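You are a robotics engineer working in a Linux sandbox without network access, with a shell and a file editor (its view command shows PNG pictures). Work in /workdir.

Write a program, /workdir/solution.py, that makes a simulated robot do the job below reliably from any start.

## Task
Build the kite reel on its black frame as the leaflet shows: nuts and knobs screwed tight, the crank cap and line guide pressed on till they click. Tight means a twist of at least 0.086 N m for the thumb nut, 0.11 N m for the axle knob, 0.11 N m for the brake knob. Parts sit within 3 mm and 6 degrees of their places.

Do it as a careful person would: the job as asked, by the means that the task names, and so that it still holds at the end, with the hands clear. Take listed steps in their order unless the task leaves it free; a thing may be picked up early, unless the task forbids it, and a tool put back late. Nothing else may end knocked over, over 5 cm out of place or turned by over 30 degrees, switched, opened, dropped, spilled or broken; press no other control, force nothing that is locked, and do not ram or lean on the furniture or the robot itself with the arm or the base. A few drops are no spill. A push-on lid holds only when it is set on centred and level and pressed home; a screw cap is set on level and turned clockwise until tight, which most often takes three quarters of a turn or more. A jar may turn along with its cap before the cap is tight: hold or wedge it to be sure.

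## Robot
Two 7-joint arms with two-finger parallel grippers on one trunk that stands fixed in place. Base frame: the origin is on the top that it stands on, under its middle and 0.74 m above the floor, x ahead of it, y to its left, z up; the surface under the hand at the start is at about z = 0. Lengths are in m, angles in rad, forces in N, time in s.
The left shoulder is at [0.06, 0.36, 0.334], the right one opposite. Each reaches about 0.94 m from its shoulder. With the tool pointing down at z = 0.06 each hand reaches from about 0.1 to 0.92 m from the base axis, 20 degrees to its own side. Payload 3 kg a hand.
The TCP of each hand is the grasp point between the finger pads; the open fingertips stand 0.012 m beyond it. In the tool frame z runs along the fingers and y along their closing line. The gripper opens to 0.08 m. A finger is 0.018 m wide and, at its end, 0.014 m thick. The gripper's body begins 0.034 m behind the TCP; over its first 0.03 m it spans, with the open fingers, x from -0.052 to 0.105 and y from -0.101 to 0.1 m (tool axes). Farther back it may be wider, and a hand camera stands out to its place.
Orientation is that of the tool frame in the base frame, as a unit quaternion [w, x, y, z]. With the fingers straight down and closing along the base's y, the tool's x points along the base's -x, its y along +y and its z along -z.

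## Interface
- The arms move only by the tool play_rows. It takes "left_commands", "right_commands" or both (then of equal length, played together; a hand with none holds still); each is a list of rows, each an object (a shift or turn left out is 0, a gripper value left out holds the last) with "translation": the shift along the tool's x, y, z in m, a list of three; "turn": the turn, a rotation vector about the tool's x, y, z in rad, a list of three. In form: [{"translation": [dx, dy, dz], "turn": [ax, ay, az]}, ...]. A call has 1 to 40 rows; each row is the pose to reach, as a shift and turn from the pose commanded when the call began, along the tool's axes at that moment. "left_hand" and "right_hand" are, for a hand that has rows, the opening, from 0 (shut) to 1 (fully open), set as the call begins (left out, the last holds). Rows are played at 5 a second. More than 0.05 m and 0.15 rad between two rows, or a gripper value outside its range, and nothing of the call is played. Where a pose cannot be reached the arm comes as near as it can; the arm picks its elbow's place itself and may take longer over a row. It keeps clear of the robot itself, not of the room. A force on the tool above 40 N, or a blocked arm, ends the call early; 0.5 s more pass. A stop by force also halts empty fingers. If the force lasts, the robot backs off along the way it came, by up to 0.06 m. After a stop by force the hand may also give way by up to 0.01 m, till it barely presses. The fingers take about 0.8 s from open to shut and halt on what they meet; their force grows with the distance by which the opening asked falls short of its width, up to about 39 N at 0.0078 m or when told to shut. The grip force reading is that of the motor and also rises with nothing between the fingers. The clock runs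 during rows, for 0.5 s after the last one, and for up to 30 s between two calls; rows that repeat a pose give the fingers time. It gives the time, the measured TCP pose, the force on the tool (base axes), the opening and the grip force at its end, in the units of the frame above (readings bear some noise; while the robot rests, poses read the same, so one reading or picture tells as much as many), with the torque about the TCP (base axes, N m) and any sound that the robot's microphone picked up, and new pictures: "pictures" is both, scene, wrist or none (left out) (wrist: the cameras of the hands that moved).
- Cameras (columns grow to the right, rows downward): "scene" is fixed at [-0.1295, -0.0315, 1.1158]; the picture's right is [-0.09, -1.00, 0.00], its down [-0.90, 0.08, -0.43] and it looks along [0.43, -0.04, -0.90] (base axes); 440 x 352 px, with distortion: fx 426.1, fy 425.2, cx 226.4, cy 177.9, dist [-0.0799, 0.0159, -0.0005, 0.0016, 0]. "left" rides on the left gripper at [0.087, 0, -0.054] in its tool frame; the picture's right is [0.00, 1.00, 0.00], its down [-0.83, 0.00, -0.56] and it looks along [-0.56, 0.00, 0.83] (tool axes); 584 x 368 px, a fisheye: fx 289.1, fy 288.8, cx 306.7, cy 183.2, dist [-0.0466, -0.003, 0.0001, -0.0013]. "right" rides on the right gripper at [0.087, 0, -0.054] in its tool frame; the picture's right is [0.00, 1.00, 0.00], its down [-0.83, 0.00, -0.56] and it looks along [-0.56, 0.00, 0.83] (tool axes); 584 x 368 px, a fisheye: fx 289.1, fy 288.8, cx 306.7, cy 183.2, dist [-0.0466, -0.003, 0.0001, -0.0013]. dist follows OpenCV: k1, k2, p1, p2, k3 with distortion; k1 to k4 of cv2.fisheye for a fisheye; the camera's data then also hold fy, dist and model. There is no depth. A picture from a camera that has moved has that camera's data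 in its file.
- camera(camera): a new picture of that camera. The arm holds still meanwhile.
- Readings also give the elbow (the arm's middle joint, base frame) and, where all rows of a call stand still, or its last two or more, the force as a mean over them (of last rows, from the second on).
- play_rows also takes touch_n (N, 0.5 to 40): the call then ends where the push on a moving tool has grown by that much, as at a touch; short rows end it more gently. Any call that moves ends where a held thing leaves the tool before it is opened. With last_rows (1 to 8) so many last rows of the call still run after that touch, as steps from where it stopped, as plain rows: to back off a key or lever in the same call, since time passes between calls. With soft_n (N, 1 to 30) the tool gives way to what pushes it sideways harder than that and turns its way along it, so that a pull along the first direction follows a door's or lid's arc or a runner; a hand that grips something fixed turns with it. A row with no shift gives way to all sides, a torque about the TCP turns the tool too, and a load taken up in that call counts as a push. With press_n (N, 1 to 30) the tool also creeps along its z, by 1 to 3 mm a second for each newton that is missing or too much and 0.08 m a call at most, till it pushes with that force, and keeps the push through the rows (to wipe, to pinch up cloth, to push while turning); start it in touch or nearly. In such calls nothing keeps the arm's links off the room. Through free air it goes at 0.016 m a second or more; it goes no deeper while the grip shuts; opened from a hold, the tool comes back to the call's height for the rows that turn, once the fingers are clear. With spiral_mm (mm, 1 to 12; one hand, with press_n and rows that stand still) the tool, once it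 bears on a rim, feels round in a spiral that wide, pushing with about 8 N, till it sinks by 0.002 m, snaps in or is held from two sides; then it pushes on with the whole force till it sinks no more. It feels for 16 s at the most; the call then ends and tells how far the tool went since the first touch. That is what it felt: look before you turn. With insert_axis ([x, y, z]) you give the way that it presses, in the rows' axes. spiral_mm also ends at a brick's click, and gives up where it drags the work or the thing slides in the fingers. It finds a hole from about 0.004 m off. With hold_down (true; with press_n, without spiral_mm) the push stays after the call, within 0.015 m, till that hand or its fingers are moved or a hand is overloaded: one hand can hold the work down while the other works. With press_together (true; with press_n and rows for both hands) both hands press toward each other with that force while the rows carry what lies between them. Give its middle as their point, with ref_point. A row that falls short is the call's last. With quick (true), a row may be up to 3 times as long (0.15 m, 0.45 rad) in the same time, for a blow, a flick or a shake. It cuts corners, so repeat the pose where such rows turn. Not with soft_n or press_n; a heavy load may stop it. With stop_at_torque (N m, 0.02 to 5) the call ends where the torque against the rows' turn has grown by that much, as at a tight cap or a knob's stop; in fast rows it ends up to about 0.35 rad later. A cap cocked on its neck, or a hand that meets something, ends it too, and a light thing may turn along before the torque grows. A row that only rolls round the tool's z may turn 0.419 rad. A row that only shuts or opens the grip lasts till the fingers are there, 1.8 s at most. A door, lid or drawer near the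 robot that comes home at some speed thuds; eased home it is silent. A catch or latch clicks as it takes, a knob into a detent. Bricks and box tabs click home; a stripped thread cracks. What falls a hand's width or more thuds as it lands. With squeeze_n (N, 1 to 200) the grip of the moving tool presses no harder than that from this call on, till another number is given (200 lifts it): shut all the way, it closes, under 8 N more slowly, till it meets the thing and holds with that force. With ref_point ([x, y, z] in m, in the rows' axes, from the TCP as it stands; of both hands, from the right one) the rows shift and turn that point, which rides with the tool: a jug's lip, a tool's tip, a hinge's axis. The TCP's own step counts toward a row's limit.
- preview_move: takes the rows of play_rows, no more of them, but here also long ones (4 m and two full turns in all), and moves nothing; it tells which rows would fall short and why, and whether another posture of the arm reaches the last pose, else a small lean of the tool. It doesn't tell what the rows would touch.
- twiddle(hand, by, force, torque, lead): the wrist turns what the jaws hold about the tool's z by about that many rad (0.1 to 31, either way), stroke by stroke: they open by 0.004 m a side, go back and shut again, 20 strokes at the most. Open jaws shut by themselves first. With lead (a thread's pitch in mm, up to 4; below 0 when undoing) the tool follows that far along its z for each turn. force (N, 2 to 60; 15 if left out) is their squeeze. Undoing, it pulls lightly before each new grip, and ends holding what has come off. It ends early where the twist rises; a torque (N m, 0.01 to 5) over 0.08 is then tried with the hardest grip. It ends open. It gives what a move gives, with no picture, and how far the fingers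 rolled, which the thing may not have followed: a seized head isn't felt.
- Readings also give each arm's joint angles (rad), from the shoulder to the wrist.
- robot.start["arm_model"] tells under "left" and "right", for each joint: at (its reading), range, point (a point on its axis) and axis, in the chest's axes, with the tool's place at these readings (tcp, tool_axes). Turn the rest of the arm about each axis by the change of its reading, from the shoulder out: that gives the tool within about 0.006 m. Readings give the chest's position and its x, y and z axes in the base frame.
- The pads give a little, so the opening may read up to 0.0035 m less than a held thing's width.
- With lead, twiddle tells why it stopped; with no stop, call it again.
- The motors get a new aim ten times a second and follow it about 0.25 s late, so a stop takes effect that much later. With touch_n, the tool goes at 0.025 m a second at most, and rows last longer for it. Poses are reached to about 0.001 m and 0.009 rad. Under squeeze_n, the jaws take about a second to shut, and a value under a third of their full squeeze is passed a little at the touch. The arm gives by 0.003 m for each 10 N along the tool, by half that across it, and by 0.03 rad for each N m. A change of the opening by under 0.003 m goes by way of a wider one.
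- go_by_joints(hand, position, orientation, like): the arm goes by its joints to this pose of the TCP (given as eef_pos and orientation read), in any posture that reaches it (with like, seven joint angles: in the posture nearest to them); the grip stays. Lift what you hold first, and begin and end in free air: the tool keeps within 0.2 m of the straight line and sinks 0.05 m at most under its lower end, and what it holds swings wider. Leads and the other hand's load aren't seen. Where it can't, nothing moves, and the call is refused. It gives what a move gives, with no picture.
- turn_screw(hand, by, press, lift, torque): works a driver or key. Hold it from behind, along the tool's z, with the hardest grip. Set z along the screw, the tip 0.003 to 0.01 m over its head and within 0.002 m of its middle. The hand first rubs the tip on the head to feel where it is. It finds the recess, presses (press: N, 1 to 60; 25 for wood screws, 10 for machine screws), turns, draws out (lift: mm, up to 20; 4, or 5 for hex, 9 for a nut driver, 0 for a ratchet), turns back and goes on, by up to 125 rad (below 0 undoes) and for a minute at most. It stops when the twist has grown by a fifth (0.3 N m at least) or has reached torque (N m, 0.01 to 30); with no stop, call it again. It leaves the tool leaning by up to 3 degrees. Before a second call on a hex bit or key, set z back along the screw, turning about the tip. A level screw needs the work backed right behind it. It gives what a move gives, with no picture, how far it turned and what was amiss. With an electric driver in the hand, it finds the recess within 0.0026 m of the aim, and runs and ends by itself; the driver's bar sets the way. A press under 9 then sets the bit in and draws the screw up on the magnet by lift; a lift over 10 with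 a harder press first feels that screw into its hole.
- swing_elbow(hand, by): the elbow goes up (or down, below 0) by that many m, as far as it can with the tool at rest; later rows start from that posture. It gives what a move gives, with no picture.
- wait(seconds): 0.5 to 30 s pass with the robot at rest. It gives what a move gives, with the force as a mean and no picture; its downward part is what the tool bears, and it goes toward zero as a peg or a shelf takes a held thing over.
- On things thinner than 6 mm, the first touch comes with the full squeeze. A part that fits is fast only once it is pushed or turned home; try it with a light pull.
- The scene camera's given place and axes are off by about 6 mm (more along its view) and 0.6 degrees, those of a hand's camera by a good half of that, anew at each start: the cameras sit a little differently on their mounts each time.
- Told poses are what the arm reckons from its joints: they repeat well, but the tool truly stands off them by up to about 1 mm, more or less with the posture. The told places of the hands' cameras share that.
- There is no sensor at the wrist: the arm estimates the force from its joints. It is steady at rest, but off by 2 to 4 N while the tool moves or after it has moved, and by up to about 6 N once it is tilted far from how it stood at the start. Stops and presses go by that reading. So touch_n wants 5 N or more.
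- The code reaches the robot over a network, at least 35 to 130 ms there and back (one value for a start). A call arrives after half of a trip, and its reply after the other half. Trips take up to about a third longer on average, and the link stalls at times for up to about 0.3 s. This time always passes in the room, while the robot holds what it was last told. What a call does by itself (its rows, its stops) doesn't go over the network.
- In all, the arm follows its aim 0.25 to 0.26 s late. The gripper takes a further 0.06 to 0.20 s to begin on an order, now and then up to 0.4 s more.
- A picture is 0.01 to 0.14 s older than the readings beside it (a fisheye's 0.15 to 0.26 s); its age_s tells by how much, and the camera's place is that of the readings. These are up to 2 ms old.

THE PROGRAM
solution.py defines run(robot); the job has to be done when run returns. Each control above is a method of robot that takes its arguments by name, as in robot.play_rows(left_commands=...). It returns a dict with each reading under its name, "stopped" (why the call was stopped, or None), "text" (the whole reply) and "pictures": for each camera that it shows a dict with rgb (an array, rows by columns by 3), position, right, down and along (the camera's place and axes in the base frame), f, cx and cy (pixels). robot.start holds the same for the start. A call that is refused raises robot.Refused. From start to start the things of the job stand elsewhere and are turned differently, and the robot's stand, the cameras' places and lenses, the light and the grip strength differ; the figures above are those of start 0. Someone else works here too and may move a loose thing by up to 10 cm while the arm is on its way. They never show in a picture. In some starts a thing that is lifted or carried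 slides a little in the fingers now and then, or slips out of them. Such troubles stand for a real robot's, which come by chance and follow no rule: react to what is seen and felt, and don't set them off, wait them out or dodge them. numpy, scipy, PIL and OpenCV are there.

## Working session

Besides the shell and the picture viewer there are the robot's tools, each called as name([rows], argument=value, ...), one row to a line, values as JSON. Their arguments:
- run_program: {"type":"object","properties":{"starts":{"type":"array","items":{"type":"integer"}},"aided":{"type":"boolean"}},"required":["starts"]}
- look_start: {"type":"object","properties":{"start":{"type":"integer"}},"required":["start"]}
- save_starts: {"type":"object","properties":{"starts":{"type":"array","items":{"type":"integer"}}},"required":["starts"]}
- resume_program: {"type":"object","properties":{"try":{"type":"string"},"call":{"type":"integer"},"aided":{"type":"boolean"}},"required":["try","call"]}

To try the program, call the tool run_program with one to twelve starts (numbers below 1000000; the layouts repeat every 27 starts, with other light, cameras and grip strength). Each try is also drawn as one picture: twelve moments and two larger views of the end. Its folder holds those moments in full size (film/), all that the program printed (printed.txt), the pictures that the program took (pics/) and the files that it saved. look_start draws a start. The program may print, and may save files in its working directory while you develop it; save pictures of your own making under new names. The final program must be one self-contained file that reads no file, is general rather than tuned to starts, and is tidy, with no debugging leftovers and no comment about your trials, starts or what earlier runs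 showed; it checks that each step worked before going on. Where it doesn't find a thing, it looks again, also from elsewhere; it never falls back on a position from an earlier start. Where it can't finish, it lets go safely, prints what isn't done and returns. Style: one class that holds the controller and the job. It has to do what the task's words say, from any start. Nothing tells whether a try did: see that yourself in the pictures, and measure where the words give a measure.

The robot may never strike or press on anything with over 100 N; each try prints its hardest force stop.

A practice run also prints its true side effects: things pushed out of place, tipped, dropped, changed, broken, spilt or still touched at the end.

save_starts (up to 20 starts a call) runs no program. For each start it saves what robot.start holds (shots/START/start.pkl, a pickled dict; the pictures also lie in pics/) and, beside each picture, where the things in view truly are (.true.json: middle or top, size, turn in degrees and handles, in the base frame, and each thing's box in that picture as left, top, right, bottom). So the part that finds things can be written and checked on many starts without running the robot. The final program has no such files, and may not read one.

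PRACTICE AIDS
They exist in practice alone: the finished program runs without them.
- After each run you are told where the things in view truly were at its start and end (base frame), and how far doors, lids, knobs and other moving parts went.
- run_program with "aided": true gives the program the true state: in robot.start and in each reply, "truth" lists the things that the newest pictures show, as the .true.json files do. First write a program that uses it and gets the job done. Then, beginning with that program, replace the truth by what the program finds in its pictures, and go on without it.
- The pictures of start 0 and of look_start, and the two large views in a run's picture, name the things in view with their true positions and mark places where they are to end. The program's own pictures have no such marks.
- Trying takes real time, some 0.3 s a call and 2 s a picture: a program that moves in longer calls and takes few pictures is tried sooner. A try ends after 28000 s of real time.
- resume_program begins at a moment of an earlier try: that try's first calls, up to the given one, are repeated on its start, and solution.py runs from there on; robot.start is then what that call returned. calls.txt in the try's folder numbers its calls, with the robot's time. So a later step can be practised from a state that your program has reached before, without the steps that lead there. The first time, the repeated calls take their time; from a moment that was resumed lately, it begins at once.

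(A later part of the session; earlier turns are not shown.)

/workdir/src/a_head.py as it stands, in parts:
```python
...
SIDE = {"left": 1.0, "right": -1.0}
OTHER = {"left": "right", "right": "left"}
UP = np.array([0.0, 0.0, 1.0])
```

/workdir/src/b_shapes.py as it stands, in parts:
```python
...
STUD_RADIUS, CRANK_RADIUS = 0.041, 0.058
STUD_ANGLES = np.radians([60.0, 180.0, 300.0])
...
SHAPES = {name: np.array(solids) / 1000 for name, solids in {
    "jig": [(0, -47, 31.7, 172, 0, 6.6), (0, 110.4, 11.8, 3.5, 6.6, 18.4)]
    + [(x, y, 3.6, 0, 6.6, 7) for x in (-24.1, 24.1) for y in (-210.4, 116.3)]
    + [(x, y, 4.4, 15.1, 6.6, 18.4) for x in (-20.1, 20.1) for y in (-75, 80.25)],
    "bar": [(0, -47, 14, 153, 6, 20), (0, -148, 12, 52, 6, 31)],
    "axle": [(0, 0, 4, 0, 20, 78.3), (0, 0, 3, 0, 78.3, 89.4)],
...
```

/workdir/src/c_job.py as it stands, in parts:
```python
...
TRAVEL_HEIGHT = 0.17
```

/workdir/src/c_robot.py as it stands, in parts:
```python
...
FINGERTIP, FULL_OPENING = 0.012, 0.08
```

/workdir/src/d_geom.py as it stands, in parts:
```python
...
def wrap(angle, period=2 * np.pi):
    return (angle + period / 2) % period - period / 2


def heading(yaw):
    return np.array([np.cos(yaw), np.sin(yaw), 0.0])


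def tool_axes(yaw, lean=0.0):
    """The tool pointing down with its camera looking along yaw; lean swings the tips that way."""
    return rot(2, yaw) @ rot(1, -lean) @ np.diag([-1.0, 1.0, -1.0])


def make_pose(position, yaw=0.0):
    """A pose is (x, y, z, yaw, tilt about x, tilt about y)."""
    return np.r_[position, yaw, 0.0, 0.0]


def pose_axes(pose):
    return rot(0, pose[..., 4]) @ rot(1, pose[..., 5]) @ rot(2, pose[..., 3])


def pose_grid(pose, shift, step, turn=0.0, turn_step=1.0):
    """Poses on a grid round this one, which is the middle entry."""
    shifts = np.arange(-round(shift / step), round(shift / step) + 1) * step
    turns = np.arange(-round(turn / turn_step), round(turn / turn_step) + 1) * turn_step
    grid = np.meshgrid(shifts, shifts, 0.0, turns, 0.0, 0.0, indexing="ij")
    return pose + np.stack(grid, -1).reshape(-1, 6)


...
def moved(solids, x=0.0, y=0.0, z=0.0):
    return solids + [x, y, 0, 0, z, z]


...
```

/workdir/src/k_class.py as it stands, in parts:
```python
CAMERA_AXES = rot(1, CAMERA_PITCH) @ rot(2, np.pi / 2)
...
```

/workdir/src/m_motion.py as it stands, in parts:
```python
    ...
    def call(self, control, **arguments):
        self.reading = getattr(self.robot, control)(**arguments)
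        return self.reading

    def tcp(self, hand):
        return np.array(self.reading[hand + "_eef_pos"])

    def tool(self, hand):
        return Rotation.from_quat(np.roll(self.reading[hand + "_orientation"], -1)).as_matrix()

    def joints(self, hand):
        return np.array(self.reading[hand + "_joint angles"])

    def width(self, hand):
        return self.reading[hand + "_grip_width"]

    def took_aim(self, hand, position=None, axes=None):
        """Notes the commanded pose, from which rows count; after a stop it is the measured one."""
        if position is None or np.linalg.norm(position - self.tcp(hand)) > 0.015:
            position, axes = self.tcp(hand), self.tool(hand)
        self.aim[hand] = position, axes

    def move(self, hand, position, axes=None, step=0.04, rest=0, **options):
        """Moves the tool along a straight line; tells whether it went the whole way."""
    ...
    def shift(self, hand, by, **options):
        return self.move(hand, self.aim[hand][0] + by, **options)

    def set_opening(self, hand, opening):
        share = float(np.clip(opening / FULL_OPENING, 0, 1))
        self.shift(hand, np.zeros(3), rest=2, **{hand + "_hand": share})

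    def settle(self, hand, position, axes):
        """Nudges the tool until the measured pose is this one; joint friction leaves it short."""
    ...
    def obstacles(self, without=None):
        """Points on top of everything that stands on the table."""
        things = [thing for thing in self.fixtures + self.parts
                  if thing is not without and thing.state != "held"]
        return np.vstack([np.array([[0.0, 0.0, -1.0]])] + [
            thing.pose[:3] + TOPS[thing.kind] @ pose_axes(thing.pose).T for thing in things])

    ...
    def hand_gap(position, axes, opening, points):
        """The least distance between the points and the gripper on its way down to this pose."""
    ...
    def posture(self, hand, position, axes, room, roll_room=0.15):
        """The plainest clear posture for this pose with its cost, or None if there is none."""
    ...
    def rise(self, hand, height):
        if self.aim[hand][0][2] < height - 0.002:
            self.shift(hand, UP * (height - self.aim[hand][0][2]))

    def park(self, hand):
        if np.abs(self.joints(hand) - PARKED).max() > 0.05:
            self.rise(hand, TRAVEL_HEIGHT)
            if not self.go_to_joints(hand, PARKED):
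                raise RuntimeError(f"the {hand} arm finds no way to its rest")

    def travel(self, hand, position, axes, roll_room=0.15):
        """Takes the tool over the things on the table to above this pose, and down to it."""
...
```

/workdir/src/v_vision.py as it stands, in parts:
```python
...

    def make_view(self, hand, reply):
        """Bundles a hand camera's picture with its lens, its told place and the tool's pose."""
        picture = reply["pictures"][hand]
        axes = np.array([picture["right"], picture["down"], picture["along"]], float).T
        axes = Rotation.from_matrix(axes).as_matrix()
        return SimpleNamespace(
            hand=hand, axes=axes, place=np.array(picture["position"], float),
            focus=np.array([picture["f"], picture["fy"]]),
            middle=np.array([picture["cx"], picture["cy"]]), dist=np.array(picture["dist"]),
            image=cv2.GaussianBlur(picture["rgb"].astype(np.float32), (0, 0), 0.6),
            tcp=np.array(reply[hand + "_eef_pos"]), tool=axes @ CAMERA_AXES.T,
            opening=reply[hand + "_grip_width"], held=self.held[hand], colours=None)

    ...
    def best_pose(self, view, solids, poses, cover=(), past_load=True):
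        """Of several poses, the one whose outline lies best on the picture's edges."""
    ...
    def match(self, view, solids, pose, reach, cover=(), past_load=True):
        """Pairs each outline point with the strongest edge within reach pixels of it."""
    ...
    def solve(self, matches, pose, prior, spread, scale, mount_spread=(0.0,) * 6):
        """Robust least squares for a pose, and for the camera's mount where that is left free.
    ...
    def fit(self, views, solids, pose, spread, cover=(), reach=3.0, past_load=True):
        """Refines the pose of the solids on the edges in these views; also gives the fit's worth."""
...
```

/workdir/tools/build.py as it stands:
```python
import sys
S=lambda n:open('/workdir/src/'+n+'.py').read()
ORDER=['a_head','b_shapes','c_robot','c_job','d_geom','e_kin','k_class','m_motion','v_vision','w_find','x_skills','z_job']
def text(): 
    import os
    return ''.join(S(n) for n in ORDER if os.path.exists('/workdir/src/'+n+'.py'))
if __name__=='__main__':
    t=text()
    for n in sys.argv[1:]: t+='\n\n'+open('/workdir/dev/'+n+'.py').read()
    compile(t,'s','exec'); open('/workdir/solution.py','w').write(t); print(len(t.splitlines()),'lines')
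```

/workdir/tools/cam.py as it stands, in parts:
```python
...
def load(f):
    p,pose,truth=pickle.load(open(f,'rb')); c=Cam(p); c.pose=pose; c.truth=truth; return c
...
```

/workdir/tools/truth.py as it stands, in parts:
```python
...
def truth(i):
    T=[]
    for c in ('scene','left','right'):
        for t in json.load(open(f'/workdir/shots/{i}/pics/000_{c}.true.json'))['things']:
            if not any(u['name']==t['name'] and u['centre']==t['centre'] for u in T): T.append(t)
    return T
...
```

```bash
cd /workdir && cat > dev/proxy.py <<'E'
import pickle, sys, os
np.set_printoptions(precision=2, suppress=True, linewidth=170)
LOG = open('log.txt', 'w')
def log(*a):
    print(*a, file=LOG, flush=True)
class Proxy:
    def __init__(s, robot, first=0):
        s._r = robot; s.start = robot.start; s.Refused = robot.Refused; s.n = first; s.f = open('replies.pkl', 'wb'); s.truth = {}
        pickle.dump((first, 'start', {}, robot.start), s.f)
    def __getattr__(s, name):
        def go(**k):
            try:
                r = getattr(s._r, name)(**k)
            except s.Refused as e:
                log('   REFUSED', name, str(e)[:300]); pickle.dump((s.n, name, k, 'refused'), s.f); raise
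            s.n += 1
            pickle.dump((s.n, name, k, r), s.f); s.f.flush()
            h = k.get('hand') or k.get('camera') or ('left' if 'left_commands' in k else 'right')
            extra = [l for l in r['text'].splitlines() if not l.startswith(('left_', 'right_', 'chest', 'time', 'truth', 'Picture', 'picture'))]
            if name != 'wait' and name != 'camera' and (r.get('stopped') or name == 'twiddle' or extra or 'press_n' in k or 'touch_n' in k):
                log(f'   #{s.n}', name, {a: b for a, b in k.items() if 'commands' not in a and a not in ('position', 'like', 'orientation')}, np.array(r[h + '_eef_pos']) * 1000, 'F', r[h + '_ft_force'], 'T', r[h + '_ft_torque'], 'w', r[h + '_grip_width'], ' | '.join(extra)[:420])
            return r
        return go
E
cat > dev/exp1.py <<'E'
RESUME = None
STOP = 99
GRIPS = {"spacer": (.022, .002), "studded flange": (.034, .013), "bearing": (.022, .003), "spool": (.013, .015), "crank flange": (.034, .006),
         "thumb nut": (.019, .006), "axle knob": (.030, .007), "crank grip": (.020, .018), "crank cap": (.016, .003), "brake knob": (.026, .007), "line guide": (.022, .024)}
NAMES = {'reel spacer': 'spacer', 'line spool': 'spool', 'ball bearing': 'bearing'}
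FRAME = np.vstack([SHAPES[k] for k in ('jig', 'axle', 'brake post', 'socket')])
def height(kind): return SHAPES[kind][:, 5].max()
class Dev(ReelBuilder):
    def look(self, hand, tag=''):
        self.call('wait', seconds=0.5)
        r = self.call('camera', camera=hand)
        self.tags[self.robot.n] = tag
        return self.make_view(hand, r)
    def thing(self, kind, pose, state='loose'): return SimpleNamespace(kind=kind, pose=pose, state=state)
    def setup(self):
        T = pickle.load(open('/workdir/dev/truth0.pkl', 'rb'))
        for t in T:
            k = NAMES.get(t['name'], t['name']); c = np.array(t['centre']) * [1, 1, 0]
            if k == 'reel frame':
                self.A = c + [0, .047, 0]
                self.fixtures += [self.thing(n, make_pose(self.A), 'fixed') for n in ('jig', 'bar', 'axle', 'brake post', 'socket')] + [self.thing('stand', make_pose(self.A + [-.1, .106, 0]), 'fixed')]
            elif k == 'leaflet': self.fixtures.append(self.thing(k, make_pose(c - [.097, 0, 0], np.radians(t['yaw'] + 90)), 'fixed'))
            else:
                p = self.thing(k, make_pose(c, np.radians(t['yaw']) + (np.pi / 2 if k == 'line guide' else 0))); self.parts.append(p)
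        for h in SIDE: self.rise(h, .33)
        for h in sorted(SIDE, key=lambda h: -SIDE[h] * self.tcp(h)[1]): self.park(h)
        for h, s in SIDE.items():
            views = []
            for d, yaw, l in [((0, 0, .19), 0, 0), ((0.02, 0, .125), 0, 0), ((0, 0, .125), -s * np.pi / 2, 0), ((0, 0, .15), np.pi, 0), ((0, 0, .125), s * np.pi / 2, 0), ((0.01, 0, .14), 0, -.4)]:
                assert self.travel(h, self.A + d, tool_axes(yaw, l)); views.append(self.look(h, 'cal'))
            pose = make_pose(self.A); M = []; cover = [SHAPES['bar']]
            for v in views:
                p, _ = self.best_pose(v, FRAME, pose_grid(pose, .014, .001), cover)
                p, w = self.fit([v], FRAME, p, [.01, .01, .004, .02, .01, .01], cover, 4.)
                M.append(self.match(v, FRAME, p, 1.5, cover))
            sp = [.02, .02, .0005, .05, .002, .002]; ms = [.005] * 3 + [.01] * 3; prior = pose.copy()
            for sc in (8, 3, 1): pose, self.mount[h], w = self.solve(M, pose, prior, sp, sc, ms)
            for k in range(3):
                M = [self.match(v, FRAME, pose, 1.5, cover) for v in views]
                pose, self.mount[h], w = self.solve(M, pose, prior, sp, .6, ms)
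            self.frame[h] = pose; log(h, (pose - prior) * 1000, self.mount[h] * 1000, w)
    def pick(self, part):
        k = part.kind; h = 'left' if part.pose[1] > self.A[1] + .05 else 'right'; w, tips = GRIPS[k]; S = SHAPES[k]; H = height(k)
        rnd = k not in ('studded flange', 'crank flange', 'line guide')
        self.park(OTHER[h]); self.set_opening(h, .08)
        views = []
        for yaw in (SIDE[h] * -np.pi / 2, 0):
            if self.travel(h, part.pose[:3] + UP * (H + .06), tool_axes(yaw)): views.append(self.look(h, k))
        pose = part.pose
        if 'flange' in k:
            G = np.tile(pose, (181, 1)); G[:, 3] += np.radians(np.arange(-90, 91) * 2)
            sc = [self.best_pose(views[-1], S[2:], g[None], [S[:2]])[1] for g in G]; pose = G[np.argmax(sc)]; log('yaw vs truth', np.degrees(pose[3] - part.pose[3]))
        pose, worth = self.fit(views, S, pose, [.003, .003, .0005, 0 if rnd else .1, 0, 0], reach=4.); log(k, h, 'fit', (pose - part.pose) * 1000, round(worth, 2)); part.pose = pose
        op = w + .014; pts = self.obstacles(part); room = cKDTree(self.obstacles()); best = None
        yaws = np.arange(-12, 12) * np.pi / 12 if rnd else pose[3] + {'studded flange': np.arange(6) * np.pi / 3, 'crank flange': np.arange(2) * np.pi, 'line guide': np.array([.5, 1.5]) * np.pi}[k]
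        for yaw in yaws:
            R = tool_axes(yaw); side = R[:, 1] * .0515 * (k == 'spool'); p = pose[:3] * [1, 1, 0] + UP * (tips + FINGERTIP) + side
            gap = self.hand_gap(p, R, op, pts); f = self.posture(h, p, R, room)
            if f and gap > .003:
                sc = min(gap, .012) * 100 - f[1] - .1 * abs(wrap(yaw))
                if best is None or sc > best[0]: best = sc, p, R, side
        _, p, R, side = best
        self.set_opening(h, op)
        assert self.travel(h, np.r_[p[:2], H + .03], R); views.append(self.look(h, k))
        pose, worth = self.fit(views[-1:], S, pose, [.002, .002, .0003, 0 if rnd else .1, 0, 0]); p = np.r_[pose[:2] + side[:2], p[2]]
        self.settle(h, np.r_[p[:2], H + .03], R)
        self.shift(h, UP * (p[2] - self.tcp(h)[2]), step=.02, touch_n=10)
        views.append(self.look(h, k))
        pose, worth = self.fit(views[-2:], S, pose, [.002, .002, .001, 0 if rnd else .1, 0, 0]); log('  at grasp', (pose[:3] - self.tcp(h)) @ self.tool(h) * 1000, round(worth, 2), 'tcp z', self.tcp(h)[2])
        self.set_opening(h, 0); log('  width', self.width(h), self.reading[h + '_finger_force'], self.reading[h + '_ft_force'])
        T = views[-1].tool
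        self.held[h] = SimpleNamespace(part=part, offset=(pose[:3] - self.tcp(h)) @ T, axes=T.T @ pose_axes(pose)); part.state = 'held'
        self.rise(h, TRAVEL_HEIGHT); self.inhand(h)
        return h
    def heldpose(self, h, v):
        H = self.held[h]; R = v.tool @ H.axes; e = Rotation.from_matrix(R).as_euler('XYZ')
        return np.r_[v.tcp + v.tool @ H.offset, e[2], e[0], e[1]]
    def inhand(self, h):
        v = self.look(h, 'held'); H = self.held[h]; k = H.part.kind; p0 = self.heldpose(h, v)
        p, w = self.fit([v], SHAPES[k], p0, [.001, .001, .0002, .02 if k in ('studded flange', 'crank flange') else 0, .001, .001], past_load=False)
        H.offset = (p[:3] - v.tcp) @ v.tool; H.axes = v.tool.T @ pose_axes(p); log('  in hand', H.offset * 1000, (p - p0) * 1000, round(w, 2), 'F', self.reading[h + '_ft_force'])
        return v
    def over(self, h, xy, z, yaw, roll_room=.15):
        R = tool_axes(yaw); H = self.held[h]
        assert self.travel(h, np.r_[xy[:2], z + .01] - R @ H.offset, R, roll_room)
        self.inhand(h)
        p = np.r_[xy[:2], z] - R @ H.offset
        self.move(h, p, R); self.settle(h, p, R); log('  settled', (self.tcp(h) - p) * 1000)
    def foot(self, h): return (self.tcp(h) + self.tool(h) @ self.held[h].offset)[2]
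    def down(self, h, z, n=8):
        self.shift(h, UP * (z - self.foot(h)), step=.003, touch_n=n, rest=2); log('  down to', z, 'foot', round(self.foot(h) * 1000, 1))
    def release(self, h, pose):
        H = self.held[h]; self.set_opening(h, GRIPS[H.part.kind][0] + .008); H.part.state = 'fitted'; H.part.pose = pose; self.held[h] = None
        self.shift(h, UP * .04); self.set_opening(h, .08); self.after(h, H.part.kind)
    def after(self, h, k):
        self.look(h, 'after ' + k); self.rise(h, TRAVEL_HEIGHT); self.look(h, 'after ' + k)
        for t in self.reading['truth']:
            if NAMES.get(t['name'], t['name']) in (k, 'reel frame') and np.hypot(*(np.array(t['centre']) - self.A)[:2]) < .12 and t['centre'][2] > .02: log('  TRUTH', t['name'], t['centre'], t['foot_top_z'], t['yaw'], t['tilt'])
    def reelyaw(self, h):
        P = [p for p in self.parts if p.state == 'fitted' and 'flange' in p.kind]; P.sort(key=lambda p: p.pose[2]); top = P[-1]
        assert self.travel(h, self.frame[h][:3] + UP * .16, tool_axes(0)); v = self.look(h, 'reel')
        S = moved(SHAPES['studded flange'][3:], z=.03); cover = [moved(SHAPES[p.kind], z=p.pose[2]) for p in self.parts if p.state == 'fitted' and p.kind in ('crank flange', 'studded flange')]
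        if top.kind == 'crank flange': S = np.vstack([S, moved(SHAPES['crank flange'][3:4], z=.06)])
        p = make_pose(self.frame[h][:3] * [1, 1, 0], self.yaw); p, _ = self.best_pose(v, S, pose_grid(p, 0, 1, .2, .01), cover)
        p, w = self.fit([v], S, p, [.0005, .0005, .0005, .05, 0, 0], cover); log('  reel yaw', np.degrees([self.yaw, p[3]]), (p[:3] - self.frame[h][:3]) * 1000, round(w, 2)); self.yaw = p[3]
    def step(self, k, i):
        part = [p for p in self.parts if p.kind == k and p.state == 'loose'][0]
        h = 'left' if part.pose[1] > self.A[1] + .05 else 'right'
        if k in ('crank flange', 'thumb nut', 'crank grip', 'crank cap'): self.reelyaw(h)
        h = self.pick(part); A = self.frame[h][:3] * [1, 1, 0]; H = self.held[h]
        room = cKDTree(self.obstacles())
        def choose(xy, z, yaws):
            c = [(f[1] + .1 * abs(wrap(y)), y) for y in yaws if (f := self.posture(h, np.r_[xy[:2], z] - tool_axes(y) @ H.offset, tool_axes(y), room))]
            return min(c)[1]
        rel = np.arctan2(*(tool_axes(0) @ H.axes)[[1, 0], 0])
        if k == 'spacer': self.over(h, A, .093, 0); self.down(h, .045); self.release(h, make_pose(A + UP * .02))
        if k == 'studded flange':
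            self.yaw = np.pi; self.over(h, A, .093, choose(A, .1, np.pi - rel + np.arange(3) * 2 * np.pi / 3)); self.down(h, .029); self.release(h, make_pose(A + UP * .03, self.yaw))
        if k == 'bearing':
            z = .043 if i < 4 else .069; self.over(h, A, .093, 0); self.down(h, z); self.release(h, make_pose(A + UP * z))
        if k == 'spool': self.over(h, A, .093, 0); self.down(h, .032); self.release(h, make_pose(A + UP * .034))
        if k == 'crank flange':
            self.over(h, A, .093, self.yaw - rel); self.down(h, .058); self.release(h, make_pose(A + UP * .06, self.yaw))
        if k in ('thumb nut', 'axle knob', 'brake knob'):
            a = self.yaw + STUD_ANGLES[(i - 6) % 3]
            xy, top, seat, yaws, lead = {'thumb nut': (A + STUD_RADIUS * heading(a), .074, .064, [a + np.pi / 4, a + np.pi * 5 / 4], .8), 'axle knob': (A, .09, .078, [0, .7], 1.), 'brake knob': (A + [0, -.0862, 0], .078, .066, [0, .7], 1.)}[k]
            self.over(h, xy, top + .004, choose(xy, .1, yaws)); self.down(h, seat, 6); self.look(h, 'on thread')
            for by in (1.4, 3, 31, 31, 31):
                y0 = self.joints(h)[6]; r = self.call('twiddle', hand=h, by=by, lead=lead, torque=.15); self.took_aim(h); log('  q7', y0, self.joints(h)[6], 'foot', round(self.foot(h) * 1000, 1))
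                if r['stopped'] or 'twist' in r['text']: break
            self.release(h, make_pose(xy + UP * seat))
        if k in ('crank grip', 'crank cap'):
            xy = A + CRANK_RADIUS * heading(self.yaw); self.over(h, xy, .11, choose(xy, .1, [self.yaw, self.yaw + np.pi]))
            if k == 'crank grip': self.down(h, .062); self.release(h, make_pose(xy + UP * .064))
            else:
                for n in (6, 12, 20, 30): 
                    self.down(h, .094, n)
                    if 'click' in self.reading['text']: break
                self.release(h, make_pose(xy + UP * .098))
        if k == 'line guide':
            xy = A + [0, .0922, 0]; self.over(h, xy, .037, -np.pi / 2)
            for n in (6, 12, 20, 30):
                self.down(h, .014, n)
                if 'click' in self.reading['text']: break
            self.release(h, make_pose(xy + UP * .02))
ORDER = ['spacer', 'studded flange', 'bearing', 'spool', 'crank flange', 'bearing', 'thumb nut', 'thumb nut', 'thumb nut', 'axle knob', 'crank grip', 'crank cap', 'brake knob', 'line guide']
def run(robot):
    b = Dev(Proxy(robot)); b.tags = {}; first = 0
    if RESUME:
        first, n, d = pickle.load(open(RESUME, 'rb')); b.__dict__.update(d); b.robot.n = n
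    else: b.setup()
    try:
        for i, k in enumerate(ORDER):
            if i < first or i > STOP: continue
            pickle.dump((i, b.robot.n, {a: v for a, v in b.__dict__.items() if a not in ('robot', 'reading')}), open(f'state{i}.pkl', 'wb'))
            log('== step', i, k, 'call', b.robot.n, 't', b.reading['time']); b.step(k, i)
        for h in SIDE: b.park(h)
    finally:
        pickle.dump(b.tags, open('tags.pkl', 'wb'))
E
cd tools && python3 -c "
from truth import truth
import pickle
pickle.dump(truth(0),open('/workdir/dev/truth0.pkl','wb')); print(len(truth(0)))" && cd .. && sed -i 's/^STOP = 99/STOP = 5/' dev/exp1.py && python3 tools/build.py proxy exp1
```

```text
16
777 lines
```

run_program(starts=[0], aided=true)

```text
start 0: the program crashed; ended at 12 s after 6 calls; force stops 0; side effects: none; picture: runs/009_start0/film.png
truly, at the start (base frame, m): reel spacer middle [0.451, -0.102, 0.005], turned -179.0 degrees; studded flange middle [0.429, 0.158, 0.022], turned -86.0 degrees; line spool middle [0.254, 0.297, 0.013], turned -49.0 degrees; crank flange middle [0.42, -0.374, 0.023], turned 40.0 degrees; ball bearing middle [0.445, 0.366, 0.004], turned -153.0 degrees; ball bearing middle [0.497, -0.064, 0.004], turned 21.0 degrees; crank grip middle [0.244, -0.064, 0.017], turned -37.0 degrees; thumb nut middle [0.25, -0.182, 0.009], turned 112.0 degrees; thumb nut middle [0.408, -0.221, 0.009], turned -7.0 degrees; thumb nut middle [0.409, -0.514, 0.009], turned -22.0 degrees; axle knob middle [0.527, -0.573, 0.01], turned -166.0 degrees; brake knob middle [0.332, -0.597, 0.011], turned -93.0 degrees; crank cap middle [0.224, 0.156, 0.006], turned 74.0 degrees; line guide middle [0.228, -0.108, 0.02], turned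 159.0 degrees; leaflet middle [0.646, -0.096, 0.133], turned -90.0 degrees; reel frame middle [0.335, -0.107, 0.048], turned -90.0 degrees
truly, at the end (base frame, m): reel spacer middle [0.451, -0.102, 0.005], turned -179.0 degrees; studded flange middle [0.429, 0.158, 0.022], turned -86.0 degrees; line spool middle [0.254, 0.297, 0.013], turned -49.0 degrees; crank flange middle [0.42, -0.374, 0.023], turned 40.0 degrees; ball bearing middle [0.445, 0.366, 0.004], turned -153.0 degrees; ball bearing middle [0.497, -0.064, 0.004], turned 21.0 degrees; crank grip middle [0.244, -0.064, 0.017], turned -37.0 degrees; thumb nut middle [0.25, -0.182, 0.009], turned 112.0 degrees; thumb nut middle [0.408, -0.221, 0.009], turned -7.0 degrees; thumb nut middle [0.409, -0.514, 0.009], turned -22.0 degrees; axle knob middle [0.527, -0.573, 0.01], turned -166.0 degrees; brake knob middle [0.332, -0.597, 0.011], turned -93.0 degrees; crank cap middle [0.224, 0.156, 0.006], turned 74.0 degrees; line guide middle [0.228, -0.108, 0.02], turned 159.0 degrees; reel frame middle [0.335, -0.107, 0.048], turned -90.0 degrees; leaflet middle [0.646, -0.096, 0.133], turned -90.0 degrees
Traceback (most recent call last):
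  File "solution.py", line 769, in run
    else: b.setup()
          ~~~~~~~^^
  File "solution.py", line 648, in setup
    assert self.travel(h, self.A + d, tool_axes(yaw, l)); views.append(self.look(h, 'cal'))
                                                                       ~~~~~~~~~^^^^^^^^^^
  File "solution.py", line 631, in look
    return self.make_view(hand, r)
           ~~~~~~~~~~~~~~^^^^^^^^^
  File "solution.py", line 452, in make_view
    tcp=np.array(reply[hand + "_eef_pos"]), tool=axes @ CAMERA_AXES.T,
                 ~~~~~^^^^^^^^^^^^^^^^^^^
KeyError: 'left_eef_pos'
```

```bash
cd /workdir && python3 - <<'E'
p='src/v_vision.py'; t=open(p).read()
t=t.replace('''    def make_view(self, hand, reply):
        """Bundles a hand camera's picture with its lens, its told place and the tool's pose."""
        picture = reply["pictures"][hand]
''','''    def make_view(self, hand, picture):
        """Bundles a hand camera's picture with its lens, its told place and the tool's pose."""
''').replace('''            tcp=np.array(reply[hand + "_eef_pos"]), tool=axes @ CAMERA_AXES.T,
            opening=reply[hand + "_grip_width"], held=self.held[hand], colours=None)''','''            tcp=self.tcp(hand), tool=axes @ CAMERA_AXES.T, opening=self.width(hand),
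            held=self.held[hand], colours=None)''')
open(p,'w').write(t)
p='dev/exp1.py'; t=open(p).read()
t=t.replace("r = self.call('camera', camera=hand)","r = self.robot.camera(camera=hand); self.truth = r.get('truth', [])").replace("self.make_view(hand, r)","self.make_view(hand, r['pictures'][hand])").replace("self.reading['truth']","self.truth")
open(p,'w').write(t)
E
python3 tools/build.py proxy exp1
```

```text
776 lines
```

run_program(starts=[0], aided=true)

```text
start 0: the program crashed; ended at 242 s after 191 calls; force stops 0; side effects: none; picture: runs/010_start0/film.png
truly, at the start (base frame, m): reel spacer middle [0.451, -0.102, 0.005], turned -179.0 degrees; studded flange middle [0.429, 0.158, 0.022], turned -86.0 degrees; line spool middle [0.254, 0.297, 0.013], turned -49.0 degrees; crank flange middle [0.42, -0.374, 0.023], turned 40.0 degrees; ball bearing middle [0.445, 0.366, 0.004], turned -153.0 degrees; ball bearing middle [0.497, -0.064, 0.004], turned 21.0 degrees; crank grip middle [0.244, -0.064, 0.017], turned -37.0 degrees; thumb nut middle [0.25, -0.182, 0.009], turned 112.0 degrees; thumb nut middle [0.408, -0.221, 0.009], turned -7.0 degrees; thumb nut middle [0.409, -0.514, 0.009], turned -22.0 degrees; axle knob middle [0.527, -0.573, 0.01], turned -166.0 degrees; brake knob middle [0.332, -0.597, 0.011], turned -93.0 degrees; crank cap middle [0.224, 0.156, 0.006], turned 74.0 degrees; line guide middle [0.228, -0.108, 0.02], turned 159.0 degrees; leaflet middle [0.646, -0.096, 0.133], turned -90.0 degrees; reel frame middle [0.335, -0.107, 0.048], turned -90.0 degrees
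truly, at the end (base frame, m): studded flange middle [0.335, -0.06, 0.052], turned -90.0 degrees; line spool middle [0.254, 0.297, 0.013], turned -49.0 degrees; crank flange middle [0.42, -0.374, 0.023], turned 40.0 degrees; ball bearing middle [0.335, -0.06, 0.055], turned -173.0 degrees; ball bearing middle [0.497, -0.064, 0.004], turned 21.0 degrees; crank grip middle [0.244, -0.064, 0.017], turned -37.0 degrees; thumb nut middle [0.25, -0.182, 0.009], turned 112.0 degrees; thumb nut middle [0.408, -0.221, 0.009], turned -7.0 degrees; thumb nut middle [0.409, -0.514, 0.009], turned -22.0 degrees; axle knob middle [0.527, -0.573, 0.01], turned -166.0 degrees; brake knob middle [0.332, -0.597, 0.011], turned -93.0 degrees; crank cap middle [0.224, 0.156, 0.006], turned 74.0 degrees; line guide middle [0.228, -0.108, 0.02], turned 159.0 degrees; reel frame middle [0.335, -0.107, 0.048], turned -90.0 degrees; leaflet middle [0.646, -0.096, 0.133], turned -90.0 degrees
Traceback (most recent call last):
  File "solution.py", line 773, in run
    log('== step', i, k, 'call', b.robot.n, 't', b.reading['time']); b.step(k, i)
                                                                     ~~~~~~^^^^^^
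  File "solution.py", line 727, in step
    h = self.pick(part); A = self.frame[h][:3] * [1, 1, 0]; H = self.held[h]
  File "solution.py", line 681, in pick
    assert self.travel(h, np.r_[p[:2], H + .03], R); views.append(self.look(h, k))
           ~~~~~~~~~~~^^^^^^^^^^^^^^^^^^^^^^^^^^^^^
AssertionError
```

```bash
cd /workdir && cat runs/010_start0/log.txt | cut -c1-330
```

```text
   #1 play_rows {} [ 445.5 -467.6  330.5] F [0.1, -0.4, -1.4] T [0.12, -0.08, -0.14] w 0.0799 right joints allow a turn about the tool's z of: [3.142, -4.189]
   #8 play_rows {} [355.5 -60.1 124.6] F [1.0, 1.2, 2.7] T [-0.08, 0.15, -0.06] w 0.0799 left joints allow a turn about the tool's z of: [5.236, -1.222]
   #11 play_rows {} [354.8 -59.4 169.7] F [-0.2, -0.7, -2.5] T [0.02, -0.09, -0.24] w 0.0799 left joints allow a turn about the tool's z of: [4.712, -1.047]
   #13 play_rows {} [334.7 -60.1 124.6] F [1.2, 0.7, 3.3] T [-0.09, 0.2, -0.16] w 0.0799 left joints allow a turn about the tool's z of: [3.84, -3.316]
   #16 play_rows {} [334.8 -59.5 169.8] F [1.3, 0.7, 0.2] T [-0.02, 0.22, -0.2] w 0.0799 left joints allow a turn about the tool's z of: [3.142, -2.618]
   #18 play_rows {} [335.  -60.1 149.9] F [0.2, -1.2, 1.8] T [0.24, 0.13, -0.1] w 0.0799 left joints allow a turn about the tool's z of: [1.571, -4.363]
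   #21 play_rows {} [334.3 -59.7 170. ] F [2.9, 1.3, 0.1] T [-0.25, 0.35, -0.13] w 0.0799 left joints allow a turn about the tool's z of: [1.571, -4.189]
   #23 play_rows {} [334.4 -59.8 125.1] F [1.3, -0.5, 2.5] T [0.04, 0.01, -0.07] w 0.0799 left joints allow a turn about the tool's z of: [0.698, -5.76]
   #26 play_rows {} [335.5 -59.6 170. ] F [0.9, -1.6, -0.1] T [0.12, 0.09, -0.09] w 0.0799 left joints allow a turn about the tool's z of: [0.524, -5.76]
   #29 play_rows {} [345.  -60.2 140.2] F [1.6, 1.4, 2.7] T [-0.28, 0.16, 0.04] w 0.0799 left joints allow a turn about the tool's z of: [5.236, -1.571]
left [-0.17 -0.38 -0.47 -4.21 -1.29 -1.74] [-2.9  -0.7   0.63  2.31  6.16  4.95] 0.7688756471068832
   #32 play_rows {} [345.3 -60.  170.7] F [0.2, 1.1, 2.5] T [-0.06, -0.02, -0.05] w 0.0799 left joints allow a turn about the tool's z of: [4.363, -1.396]
   #38 play_rows {} [355.  -59.8 125.2] F [0.6, -0.1, 0.9] T [0.11, 0.03, 0.07] w 0.0799 right joints allow a turn about the tool's z of: [1.222, -4.363]
   #41 play_rows {} [354.3 -60.3 170.1] F [0.4, 0.1, -0.2] T [0.05, -0.09, -0.13] w 0.0799 right joints allow a turn about the tool's z of: [1.222, -4.363]
   #43 play_rows {} [334.5 -59.7 124.9] F [0.6, -0.7, 1.4] T [0.1, 0.1, 0.09] w 0.0799 right joints allow a turn about the tool's z of: [2.793, -2.793]
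   #46 play_rows {} [334.3 -60.2 170. ] F [0.9, 0.2, 0.4] T [0.09, 0.12, -0.13] w 0.0799 right joints allow a turn about the tool's z of: [2.793, -2.967]
   #48 play_rows {} [335.  -60.1 149.6] F [-0.4, -0.7, 0.1] T [0.09, -0.14, 0.09] w 0.0799 right joints allow a turn about the tool's z of: [4.363, -1.222]
   #51 play_rows {} [335.  -60.2 170.5] F [-0.2, -0.6, -0.7] T [0.03, -0.01, -0.21] w 0.0799 right joints allow a turn about the tool's z of: [4.363, -1.396]
   #53 play_rows {} [335.  -60.5 125.5] F [0.1, -0.5, 1.3] T [0.14, 0.05, 0.15] w 0.0799 right joints allow a turn about the tool's z of: [5.934, -0.524]
   #56 play_rows {} [335.4 -60.2 170.1] F [0.8, -0.7, -0.4] T [0.1, 0.07, -0.07] w 0.0799 right joints allow a turn about the tool's z of: [5.76, -0.524]
   #58 play_rows {} [345.  -60.3 140.1] F [0.0, -0.9, 1.5] T [0.33, -0.15, 0.14] w 0.0799 right joints allow a turn about the tool's z of: [1.571, -4.014]
right [ 0.44 -1.19 -0.75 -1.57 -1.4  -1.89] [ 0.78  0.2   5.51  0.41  7.06 -3.97] 0.704235616320893
== step 0 spacer call 60 t 87.5
   #61 play_rows {'right_hand': 1.0} [345.  -60.1 140.3] F [-0.1, -1.1, 1.5] T [0.37, -0.15, 0.12] w 0.0799 right joints allow a turn about the tool's z of: [1.571, -4.014]
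   #62 play_rows {} [345.3 -60.5 169.7] F [-0.5, 0.1, 0.3] T [0.16, 0.05, 0.02] w 0.0799 right joints allow a turn about the tool's z of: [1.571, -4.014]
   #64 play_rows {} [ 450.7 -101.9   69.8] F [0.1, -1.0, 2.2] T [0.19, 0.06, 0.08] w 0.0799 right joints allow a turn about the tool's z of: [3.84, -3.491]
   #67 play_rows {} [ 450.5 -102.8  170.1] F [0.9, -0.4, 0.1] T [0.2, 0.15, -0.04] w 0.0799 right joints allow a turn about the tool's z of: [2.967, -2.618]
   #69 play_rows {} [ 450.8 -101.9   69.5] F [1.2, -1.6, 1.7] T [0.25, 0.04, 0.23] w 0.0799 right joints allow a turn about the tool's z of: [2.269, -5.061]
spacer right fit [ 0.58 -0.67 -0.61  0.    0.    0.  ] 0.76
   #72 play_rows {'right_hand': 0.44999999999999996} [ 450.6 -102.    69.8] F [1.5, -1.5, 1.5] T [0.25, 0.08, 0.24] w 0.036 right joints allow a turn about the tool's z of: [2.269, -5.061]
   #73 play_rows {} [ 450.4 -102.   169.6] F [1.6, -1.5, 0.1] T [0.19, 0.29, -0.14] w 0.036 right joints allow a turn about the tool's z of: [1.396, -4.189]
   #75 play_rows {} [ 451.9 -102.5   40.4] F [0.6, -0.2, 0.4] T [0.1, 0.03, 0.11] w 0.036 right joints allow a turn about the tool's z of: [2.269, -5.061]
   #78 play_rows {} [ 451.6 -102.7   40.4] F [0.8, -0.4, 0.0] T [0.15, 0.07, 0.12] w 0.036 right joints allow a turn about the tool's z of: [2.269, -5.061]
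   #79 play_rows {} [ 451.9 -101.9   39.7] F [0.9, -0.4, 0.0] T [0.13, 0.04, 0.08] w 0.036 right joints allow a turn about the tool's z of: [2.269, -5.061]
   #80 play_rows {} [ 451.9 -101.9   39.7] F [1.2, -0.2, -0.1] T [0.11, 0.06, 0.09] w 0.036 right joints allow a turn about the tool's z of: [2.269, -5.061]
   #81 play_rows {} [ 451.7 -103.3   39.7] F [1.0, 0.4, -0.3] T [0.04, 0.12, 0.09] w 0.036 right joints allow a turn about the tool's z of: [2.269, -5.061]
   #82 play_rows {} [ 452.2 -101.6   40.7] F [0.9, 0.0, -0.8] T [0.02, 0.03, 0.04] w 0.036 right joints allow a turn about the tool's z of: [2.269, -5.061]
   #83 play_rows {} [ 451.7 -103.    40. ] F [0.8, 0.2, 0.0] T [0.06, 0.13, 0.07] w 0.036 right joints allow a turn about the tool's z of: [2.269, -5.061]
   #84 play_rows {} [ 451.9 -102.2   40. ] F [0.5, -0.3, 0.1] T [0.06, 0.04, 0.06] w 0.036 right joints allow a turn about the tool's z of: [2.269, -5.061]
   #85 play_rows {'touch_n': 10} [ 451.7 -102.2   14.1] F [-1.0, -0.3, 0.4] T [0.13, -0.07, 0.19] w 0.036 right joints allow a turn about the tool's z of: [2.269, -5.061]
  at grasp [-0.46 -0.06 14.5 ] 0.61 tcp z 0.0138
   #88 play_rows {'right_hand': 0.0} [ 451.6 -102.3   13.8] F [-0.8, -0.2, 0.5] T [0.11, -0.07, 0.22] w 0.0209 right joints allow a turn about the tool's z of: [2.269, -5.061]
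  width 0.0209 38.4 [-0.8, -0.2, 0.5]
   #89 play_rows {} [ 451.5 -102.9  169.8] F [0.5, -0.9, -0.8] T [0.15, 0.02, -0.11] w 0.0209 right joints allow a turn about the tool's z of: [1.396, -4.189]
  in hand [-0.54 -0.83 14.52] [ 0.08 -0.79 -0.02  0.    0.01 -0.01] 0.47 F [0.5, -0.8, -0.6]
   #93 play_rows {} [335.2 -60.3 117. ] F [0.6, -0.4, 1.3] T [0.12, 0.01, 0.22] w 0.0209 right joints allow a turn about the tool's z of: [1.222, -4.363]
  in hand [-1.17 -1.1  14.57] [ 0.62 -0.27 -0.06  0.    0.01  0.05] 0.54 F [0.7, -0.5, 1.2]
   #96 play_rows {} [334.7 -60.  107.3] F [1.0, -0.3, 1.3] T [0.07, 0.08, 0.2] w 0.0209 right joints allow a turn about the tool's z of: [1.222, -4.538]
   #97 play_rows {} [333.6 -59.9 107.5] F [1.2, -0.6, 1.1] T [0.16, 0.09, 0.15] w 0.0209 right joints allow a turn about the tool's z of: [1.222, -4.538]
   #98 play_rows {} [334.8 -60.1 107.3] F [0.8, -0.1, 1.0] T [0.02, 0.07, 0.1] w 0.0209 right joints allow a turn about the tool's z of: [1.222, -4.538]
   #99 play_rows {} [334.6 -60.1 107.3] F [0.8, 0.0, 1.2] T [0.02, 0.07, 0.11] w 0.0209 right joints allow a turn about the tool's z of: [1.222, -4.538]
   #100 play_rows {} [334.1 -59.9 107.8] F [0.6, -0.6, 1.1] T [0.11, 0.06, 0.04] w 0.0209 right joints allow a turn about the tool's z of: [1.222, -4.538]
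  settled [-0.17  0.18  0.23]
   #101 play_rows {'touch_n': 8} [334.  -60.1  91.6] F [0.3, -1.2, 2.1] T [0.14, 0.09, 0.14] w 0.0209 right joints allow a turn about the tool's z of: [1.396, -5.236] | stopped in row 8 (right hand): the force on the tool changed by as much as was asked; the commanded pose now lies on the row's line, as far along as the tool got
  down to 0.045 foot 77.0
   #102 play_rows {'right_hand': 0.375} [334.  -60.1  91.5] F [0.4, -1.2, 1.4] T [0.14, 0.1, 0.1] w 0.0299 right joints allow a turn about the tool's z of: [1.396, -5.236]
   #103 play_rows {} [333.7 -60.7 131.7] F [0.8, -0.4, -0.3] T [0.11, 0.13, -0.03] w 0.0299 right joints allow a turn about the tool's z of: [1.222, -4.363]
   #104 play_rows {'right_hand': 1.0} [333.9 -60.7 131.5] F [0.6, -0.4, 0.1] T [0.09, 0.14, -0.01] w 0.0799 right joints allow a turn about the tool's z of: [1.222, -4.363]
   #107 play_rows {} [333.5 -60.7 169.8] F [-0.1, -0.9, -0.3] T [0.21, 0.12, -0.13] w 0.0799 right joints allow a turn about the tool's z of: [1.222, -4.538]
  TRUTH reel spacer [0.335, -0.06, 0.025] [0.02, 0.03] -177.0 0
  TRUTH reel frame [0.335, -0.107, 0.048] [0.006, 0.09] -90.0 0
== step 1 studded flange call 109 t 140.7
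   #111 play_rows {'left_hand': 1.0} [270.6 773.7 407.2] F [0.7, 0.0, 2.0] T [-0.22, 0.05, -0.09] w 0.0799 left joints allow a turn about the tool's z of: [3.491, -2.443]
   #113 play_rows {} [429.  158.1 104.5] F [0.9, -1.0, 2.2] T [0.07, 0.09, 0.0] w 0.0799 left joints allow a turn about the tool's z of: [2.618, -3.316]
   #116 play_rows {} [428.6 158.1 169.5] F [1.5, -0.4, -0.5] T [0.11, 0.07, -0.17] w 0.0799 left joints allow a turn about the tool's z of: [2.618, -3.142]
   #118 play_rows {} [428.8 157.8 104. ] F [2.0, 0.6, 2.1] T [0.0, 0.22, -0.05] w 0.0799 left joints allow a turn about the tool's z of: [4.887, -1.571]
yaw vs truth -89.99999999999999
studded flange left fit [   -0.31    -0.5      0.26 -1593.36     0.       0.  ] 0.6
   #121 play_rows {'left_hand': 0.6} [428.5 158.  103.7] F [1.6, 0.4, 2.0] T [0.03, 0.15, 0.06] w 0.0479 left joints allow a turn about the tool's z of: [4.887, -1.571]
   #122 play_rows {} [429.2 158.3 170. ] F [1.5, 0.3, 1.9] T [-0.12, 0.12, 0.04] w 0.0479 left joints allow a turn about the tool's z of: [4.189, -1.571]
   #124 play_rows {} [429.  157.4  74.7] F [-0.3, 1.2, 1.9] T [-0.14, 0.03, -0.1] w 0.0479 left joints allow a turn about the tool's z of: [5.061, -2.269]
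   #127 play_rows {'touch_n': 10} [428.2 158.3  25.8] F [-0.2, 1.9, 2.6] T [-0.12, -0.06, 0.01] w 0.0479 left joints allow a turn about the tool's z of: [5.061, -2.443]
  at grasp [-0.23 -0.26 24.46] 0.48 tcp z 0.0259
   #130 play_rows {'left_hand': 0.0} [428.6 157.5  25.9] F [2.4, -0.6, 2.2] T [0.24, 0.13, -0.1] w 0.0335 left joints allow a turn about the tool's z of: [5.061, -2.443]
  width 0.0335 38.9 [2.4, -0.6, 2.2]
   #131 play_rows {} [428.3 157.6 169.4] F [1.1, 1.5, -1.7] T [-0.14, 0.1, 0.05] w 0.0335 left joints allow a turn about the tool's z of: [4.189, -1.571]
  in hand [-0.04 -0.26 24.36] [-0.06 -0.35  0.1  -4.07 -0.04  0.03] 0.47 F [0.5, 1.1, -1.8]
   #135 play_rows {} [334.6 -60.5 128. ] F [2.1, 0.0, 1.8] T [0.08, 0.27, -0.08] w 0.0335 left joints allow a turn about the tool's z of: [5.236, -1.222]
  in hand [ 0.03 -0.28 24.25] [-0.06 -0.02  0.11  1.83  0.11  0.19] 0.48 F [1.4, -0.1, 0.7]
   #138 play_rows {} [334.8 -60.4 117.5] F [1.8, 2.9, 3.1] T [-0.33, 0.27, -0.11] w 0.0335 left joints allow a turn about the tool's z of: [5.236, -1.222]
   #139 play_rows {} [334.8 -60.3 117.2] F [2.1, 3.2, 3.1] T [-0.32, 0.19, 0.0] w 0.0335 left joints allow a turn about the tool's z of: [5.411, -1.222]
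  settled [-0.06 -0.2  -0.05]
   #140 play_rows {'touch_n': 8} [335.1 -60.1  55.8] F [-0.9, -0.2, 3.9] T [-0.07, -0.01, 0.06] w 0.0335 left joints allow a turn about the tool's z of: [5.411, -1.745] | stopped in row 23 (left hand): the force on the tool changed by as much as was asked; the commanded pose now lies on the row's line, as far along as the tool g
  down to 0.029 foot 31.6
   #141 play_rows {'left_hand': 0.525} [335.  -60.1  55.8] F [-0.3, -0.6, 2.7] T [0.05, 0.08, -0.01] w 0.0425 left joints allow a turn about the tool's z of: [5.411, -1.745]
   #142 play_rows {} [334.9 -59.8  95.5] F [0.4, -0.2, -0.8] T [0.14, 0.04, 0.0] w 0.0425 left joints allow a turn about the tool's z of: [5.411, -1.745]
   #143 play_rows {'left_hand': 1.0} [335.  -59.8  95.9] F [-0.1, 1.4, -0.8] T [-0.14, -0.05, -0.03] w 0.0799 left joints allow a turn about the tool's z of: [5.411, -1.745]
   #146 play_rows {} [334.8 -60.  169.7] F [0.8, 0.6, 1.0] T [-0.01, 0.2, -0.1] w 0.0799 left joints allow a turn about the tool's z of: [4.712, -1.047]
  TRUTH studded flange [0.336, -0.06, 0.052] [0.03, 0.074] -90.0 0
  TRUTH reel frame [0.335, -0.107, 0.048] [0.006, 0.09] -90.0 0
== step 2 bearing call 148 t 191.6
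   #149 play_rows {'left_hand': 1.0} [334.9 -60.1 169.5] F [1.1, 1.2, 1.0] T [-0.02, 0.24, -0.05] w 0.0799 left joints allow a turn about the tool's z of: [4.712, -1.047]
   #151 play_rows {} [445.3 366.   67.2] F [0.8, 1.5, 2.0] T [-0.08, 0.13, -0.01] w 0.0799 left joints allow a turn about the tool's z of: [2.793, -4.538]
   #154 play_rows {} [444.7 365.8 169.9] F [2.0, 1.3, -0.1] T [-0.16, 0.28, -0.14] w 0.0799 left joints allow a turn about the tool's z of: [2.094, -3.84]
   #156 play_rows {} [444.7 366.1  66.8] F [1.4, 0.4, 2.1] T [-0.03, 0.2, -0.15] w 0.0799 left joints allow a turn about the tool's z of: [4.363, -2.967]
bearing left fit [-0.52 -0.1  -0.34  0.    0.    0.  ] 0.64
   #159 play_rows {'left_hand': 0.44999999999999996} [444.6 366.1  66.8] F [1.6, 1.0, 2.0] T [-0.13, 0.16, -0.12] w 0.036 left joints allow a turn about the tool's z of: [4.363, -2.967]
   #160 play_rows {} [444.5 366.5 170.2] F [2.5, 0.1, 0.1] T [0.04, 0.32, -0.09] w 0.036 left joints allow a turn about the tool's z of: [4.363, -2.094]
   #162 play_rows {} [444.9 365.9  37.6] F [-0.4, -1.0, 1.9] T [0.06, -0.04, -0.1] w 0.036 left joints allow a turn about the tool's z of: [4.538, -2.967]
   #165 play_rows {} [444.4 365.9  36.7] F [-0.5, 0.0, 1.3] T [0.01, -0.06, -0.01] w 0.036 left joints allow a turn about the tool's z of: [4.538, -2.967]
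   #166 play_rows {} [445.4 365.9  37.7] F [0.3, 1.6, 1.1] T [-0.16, -0.07, -0.04] w 0.036 left joints allow a turn about the tool's z of: [4.538, -2.967]
   #167 play_rows {} [444.8 365.9  36.8] F [1.3, 0.6, 0.1] T [-0.1, 0.08, -0.09] w 0.036 left joints allow a turn about the tool's z of: [4.538, -2.967]
   #168 play_rows {'touch_n': 10} [445.3 366.1  15.6] F [1.6, -0.4, 1.8] T [0.11, 0.2, -0.02] w 0.036 left joints allow a turn about the tool's z of: [4.538, -2.967]
  at grasp [-0.87 -0.2  16.77] 0.67 tcp z 0.0157
   #171 play_rows {'left_hand': 0.0} [444.9 366.2  15.5] F [2.3, -1.2, 2.6] T [0.09, 0.37, -0.04] w 0.0202 left joints allow a turn about the tool's z of: [4.538, -2.967]
  width 0.0202 38.8 [2.3, -1.2, 2.6]
   #172 play_rows {} [444.9 365.8 170.1] F [1.9, 0.5, 1.6] T [-0.04, 0.24, -0.05] w 0.0202 left joints allow a turn about the tool's z of: [4.363, -2.094]
  in hand [-0.71  0.04 16.61] [-0.37  0.24 -0.04  0.    0.01  0.03] 0.53 F [1.6, -0.6, 1.7]
   #176 play_rows {} [334.2 -60.9 120. ] F [-0.1, 0.8, 2.6] T [-0.13, 0.01, -0.08] w 0.0202 left joints allow a turn about the tool's z of: [5.411, -1.222]
  in hand [-0.42  0.13 16.66] [-0.29  0.09 -0.05  0.    0.01  0.06] 0.53 F [0.2, 1.1, 2.7]
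   #179 play_rows {} [334.5 -60.2 109.8] F [1.8, 0.5, 3.1] T [0.01, 0.14, 0.04] w 0.0202 left joints allow a turn about the tool's z of: [5.411, -1.745]
   #180 play_rows {} [334.3 -60.3 109.7] F [1.1, 0.5, 1.7] T [-0.04, 0.17, 0.0] w 0.0202 left joints allow a turn about the tool's z of: [5.411, -1.745]
  settled [-0.1   0.21  0.04]
   #181 play_rows {'touch_n': 8} [334.7 -60.8  92.6] F [-0.8, 0.3, 0.4] T [-0.01, -0.01, -0.06] w 0.0202 left joints allow a turn about the tool's z of: [5.411, -1.745] | stopped in row 8 (left hand): the force on the tool changed by as much as was asked; the commanded pose now lies on the row's line, as far along as the tool go
  down to 0.043 foot 75.9
   #182 play_rows {'left_hand': 0.375} [334.8 -60.8  92.7] F [-0.4, 0.3, -0.1] T [0.1, -0.03, -0.04] w 0.0302 left joints allow a turn about the tool's z of: [5.411, -1.745]
   #183 play_rows {} [334.  -60.6 133.1] F [0.7, 0.1, 1.3] T [0.06, 0.14, 0.01] w 0.0302 left joints allow a turn about the tool's z of: [5.411, -1.047]
   #184 play_rows {'left_hand': 1.0} [334.  -60.6 132.8] F [1.0, 0.6, 2.0] T [0.08, 0.1, -0.05] w 0.0799 left joints allow a turn about the tool's z of: [5.411, -1.047]
   #187 play_rows {} [333.6 -60.5 170.5] F [1.3, -0.8, 0.3] T [-0.06, 0.21, -0.01] w 0.0799 left joints allow a turn about the tool's z of: [4.712, -1.047]
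  TRUTH ball bearing [0.335, -0.06, 0.055] [0.05, 0.06] -173.0 5
  TRUTH reel frame [0.335, -0.107, 0.048] [0.006, 0.09] -90.0 0
== step 3 spool call 189 t 238.1
   #190 play_rows {'left_hand': 1.0} [333.7 -60.6 170.2] F [0.8, -0.3, 1.1] T [-0.09, 0.24, -0.04] w 0.0799 left joints allow a turn about the tool's z of: [4.712, -1.047]
spool left fit [0. 0. 0. 0. 0. 0.] 0.0
   #191 play_rows {'left_hand': 0.33749999999999997} [333.7 -60.6 170.2] F [0.3, 0.4, 1.2] T [-0.15, 0.18, -0.05] w 0.027 left joints allow a turn about the tool's z of: [4.712, -1.047]
```

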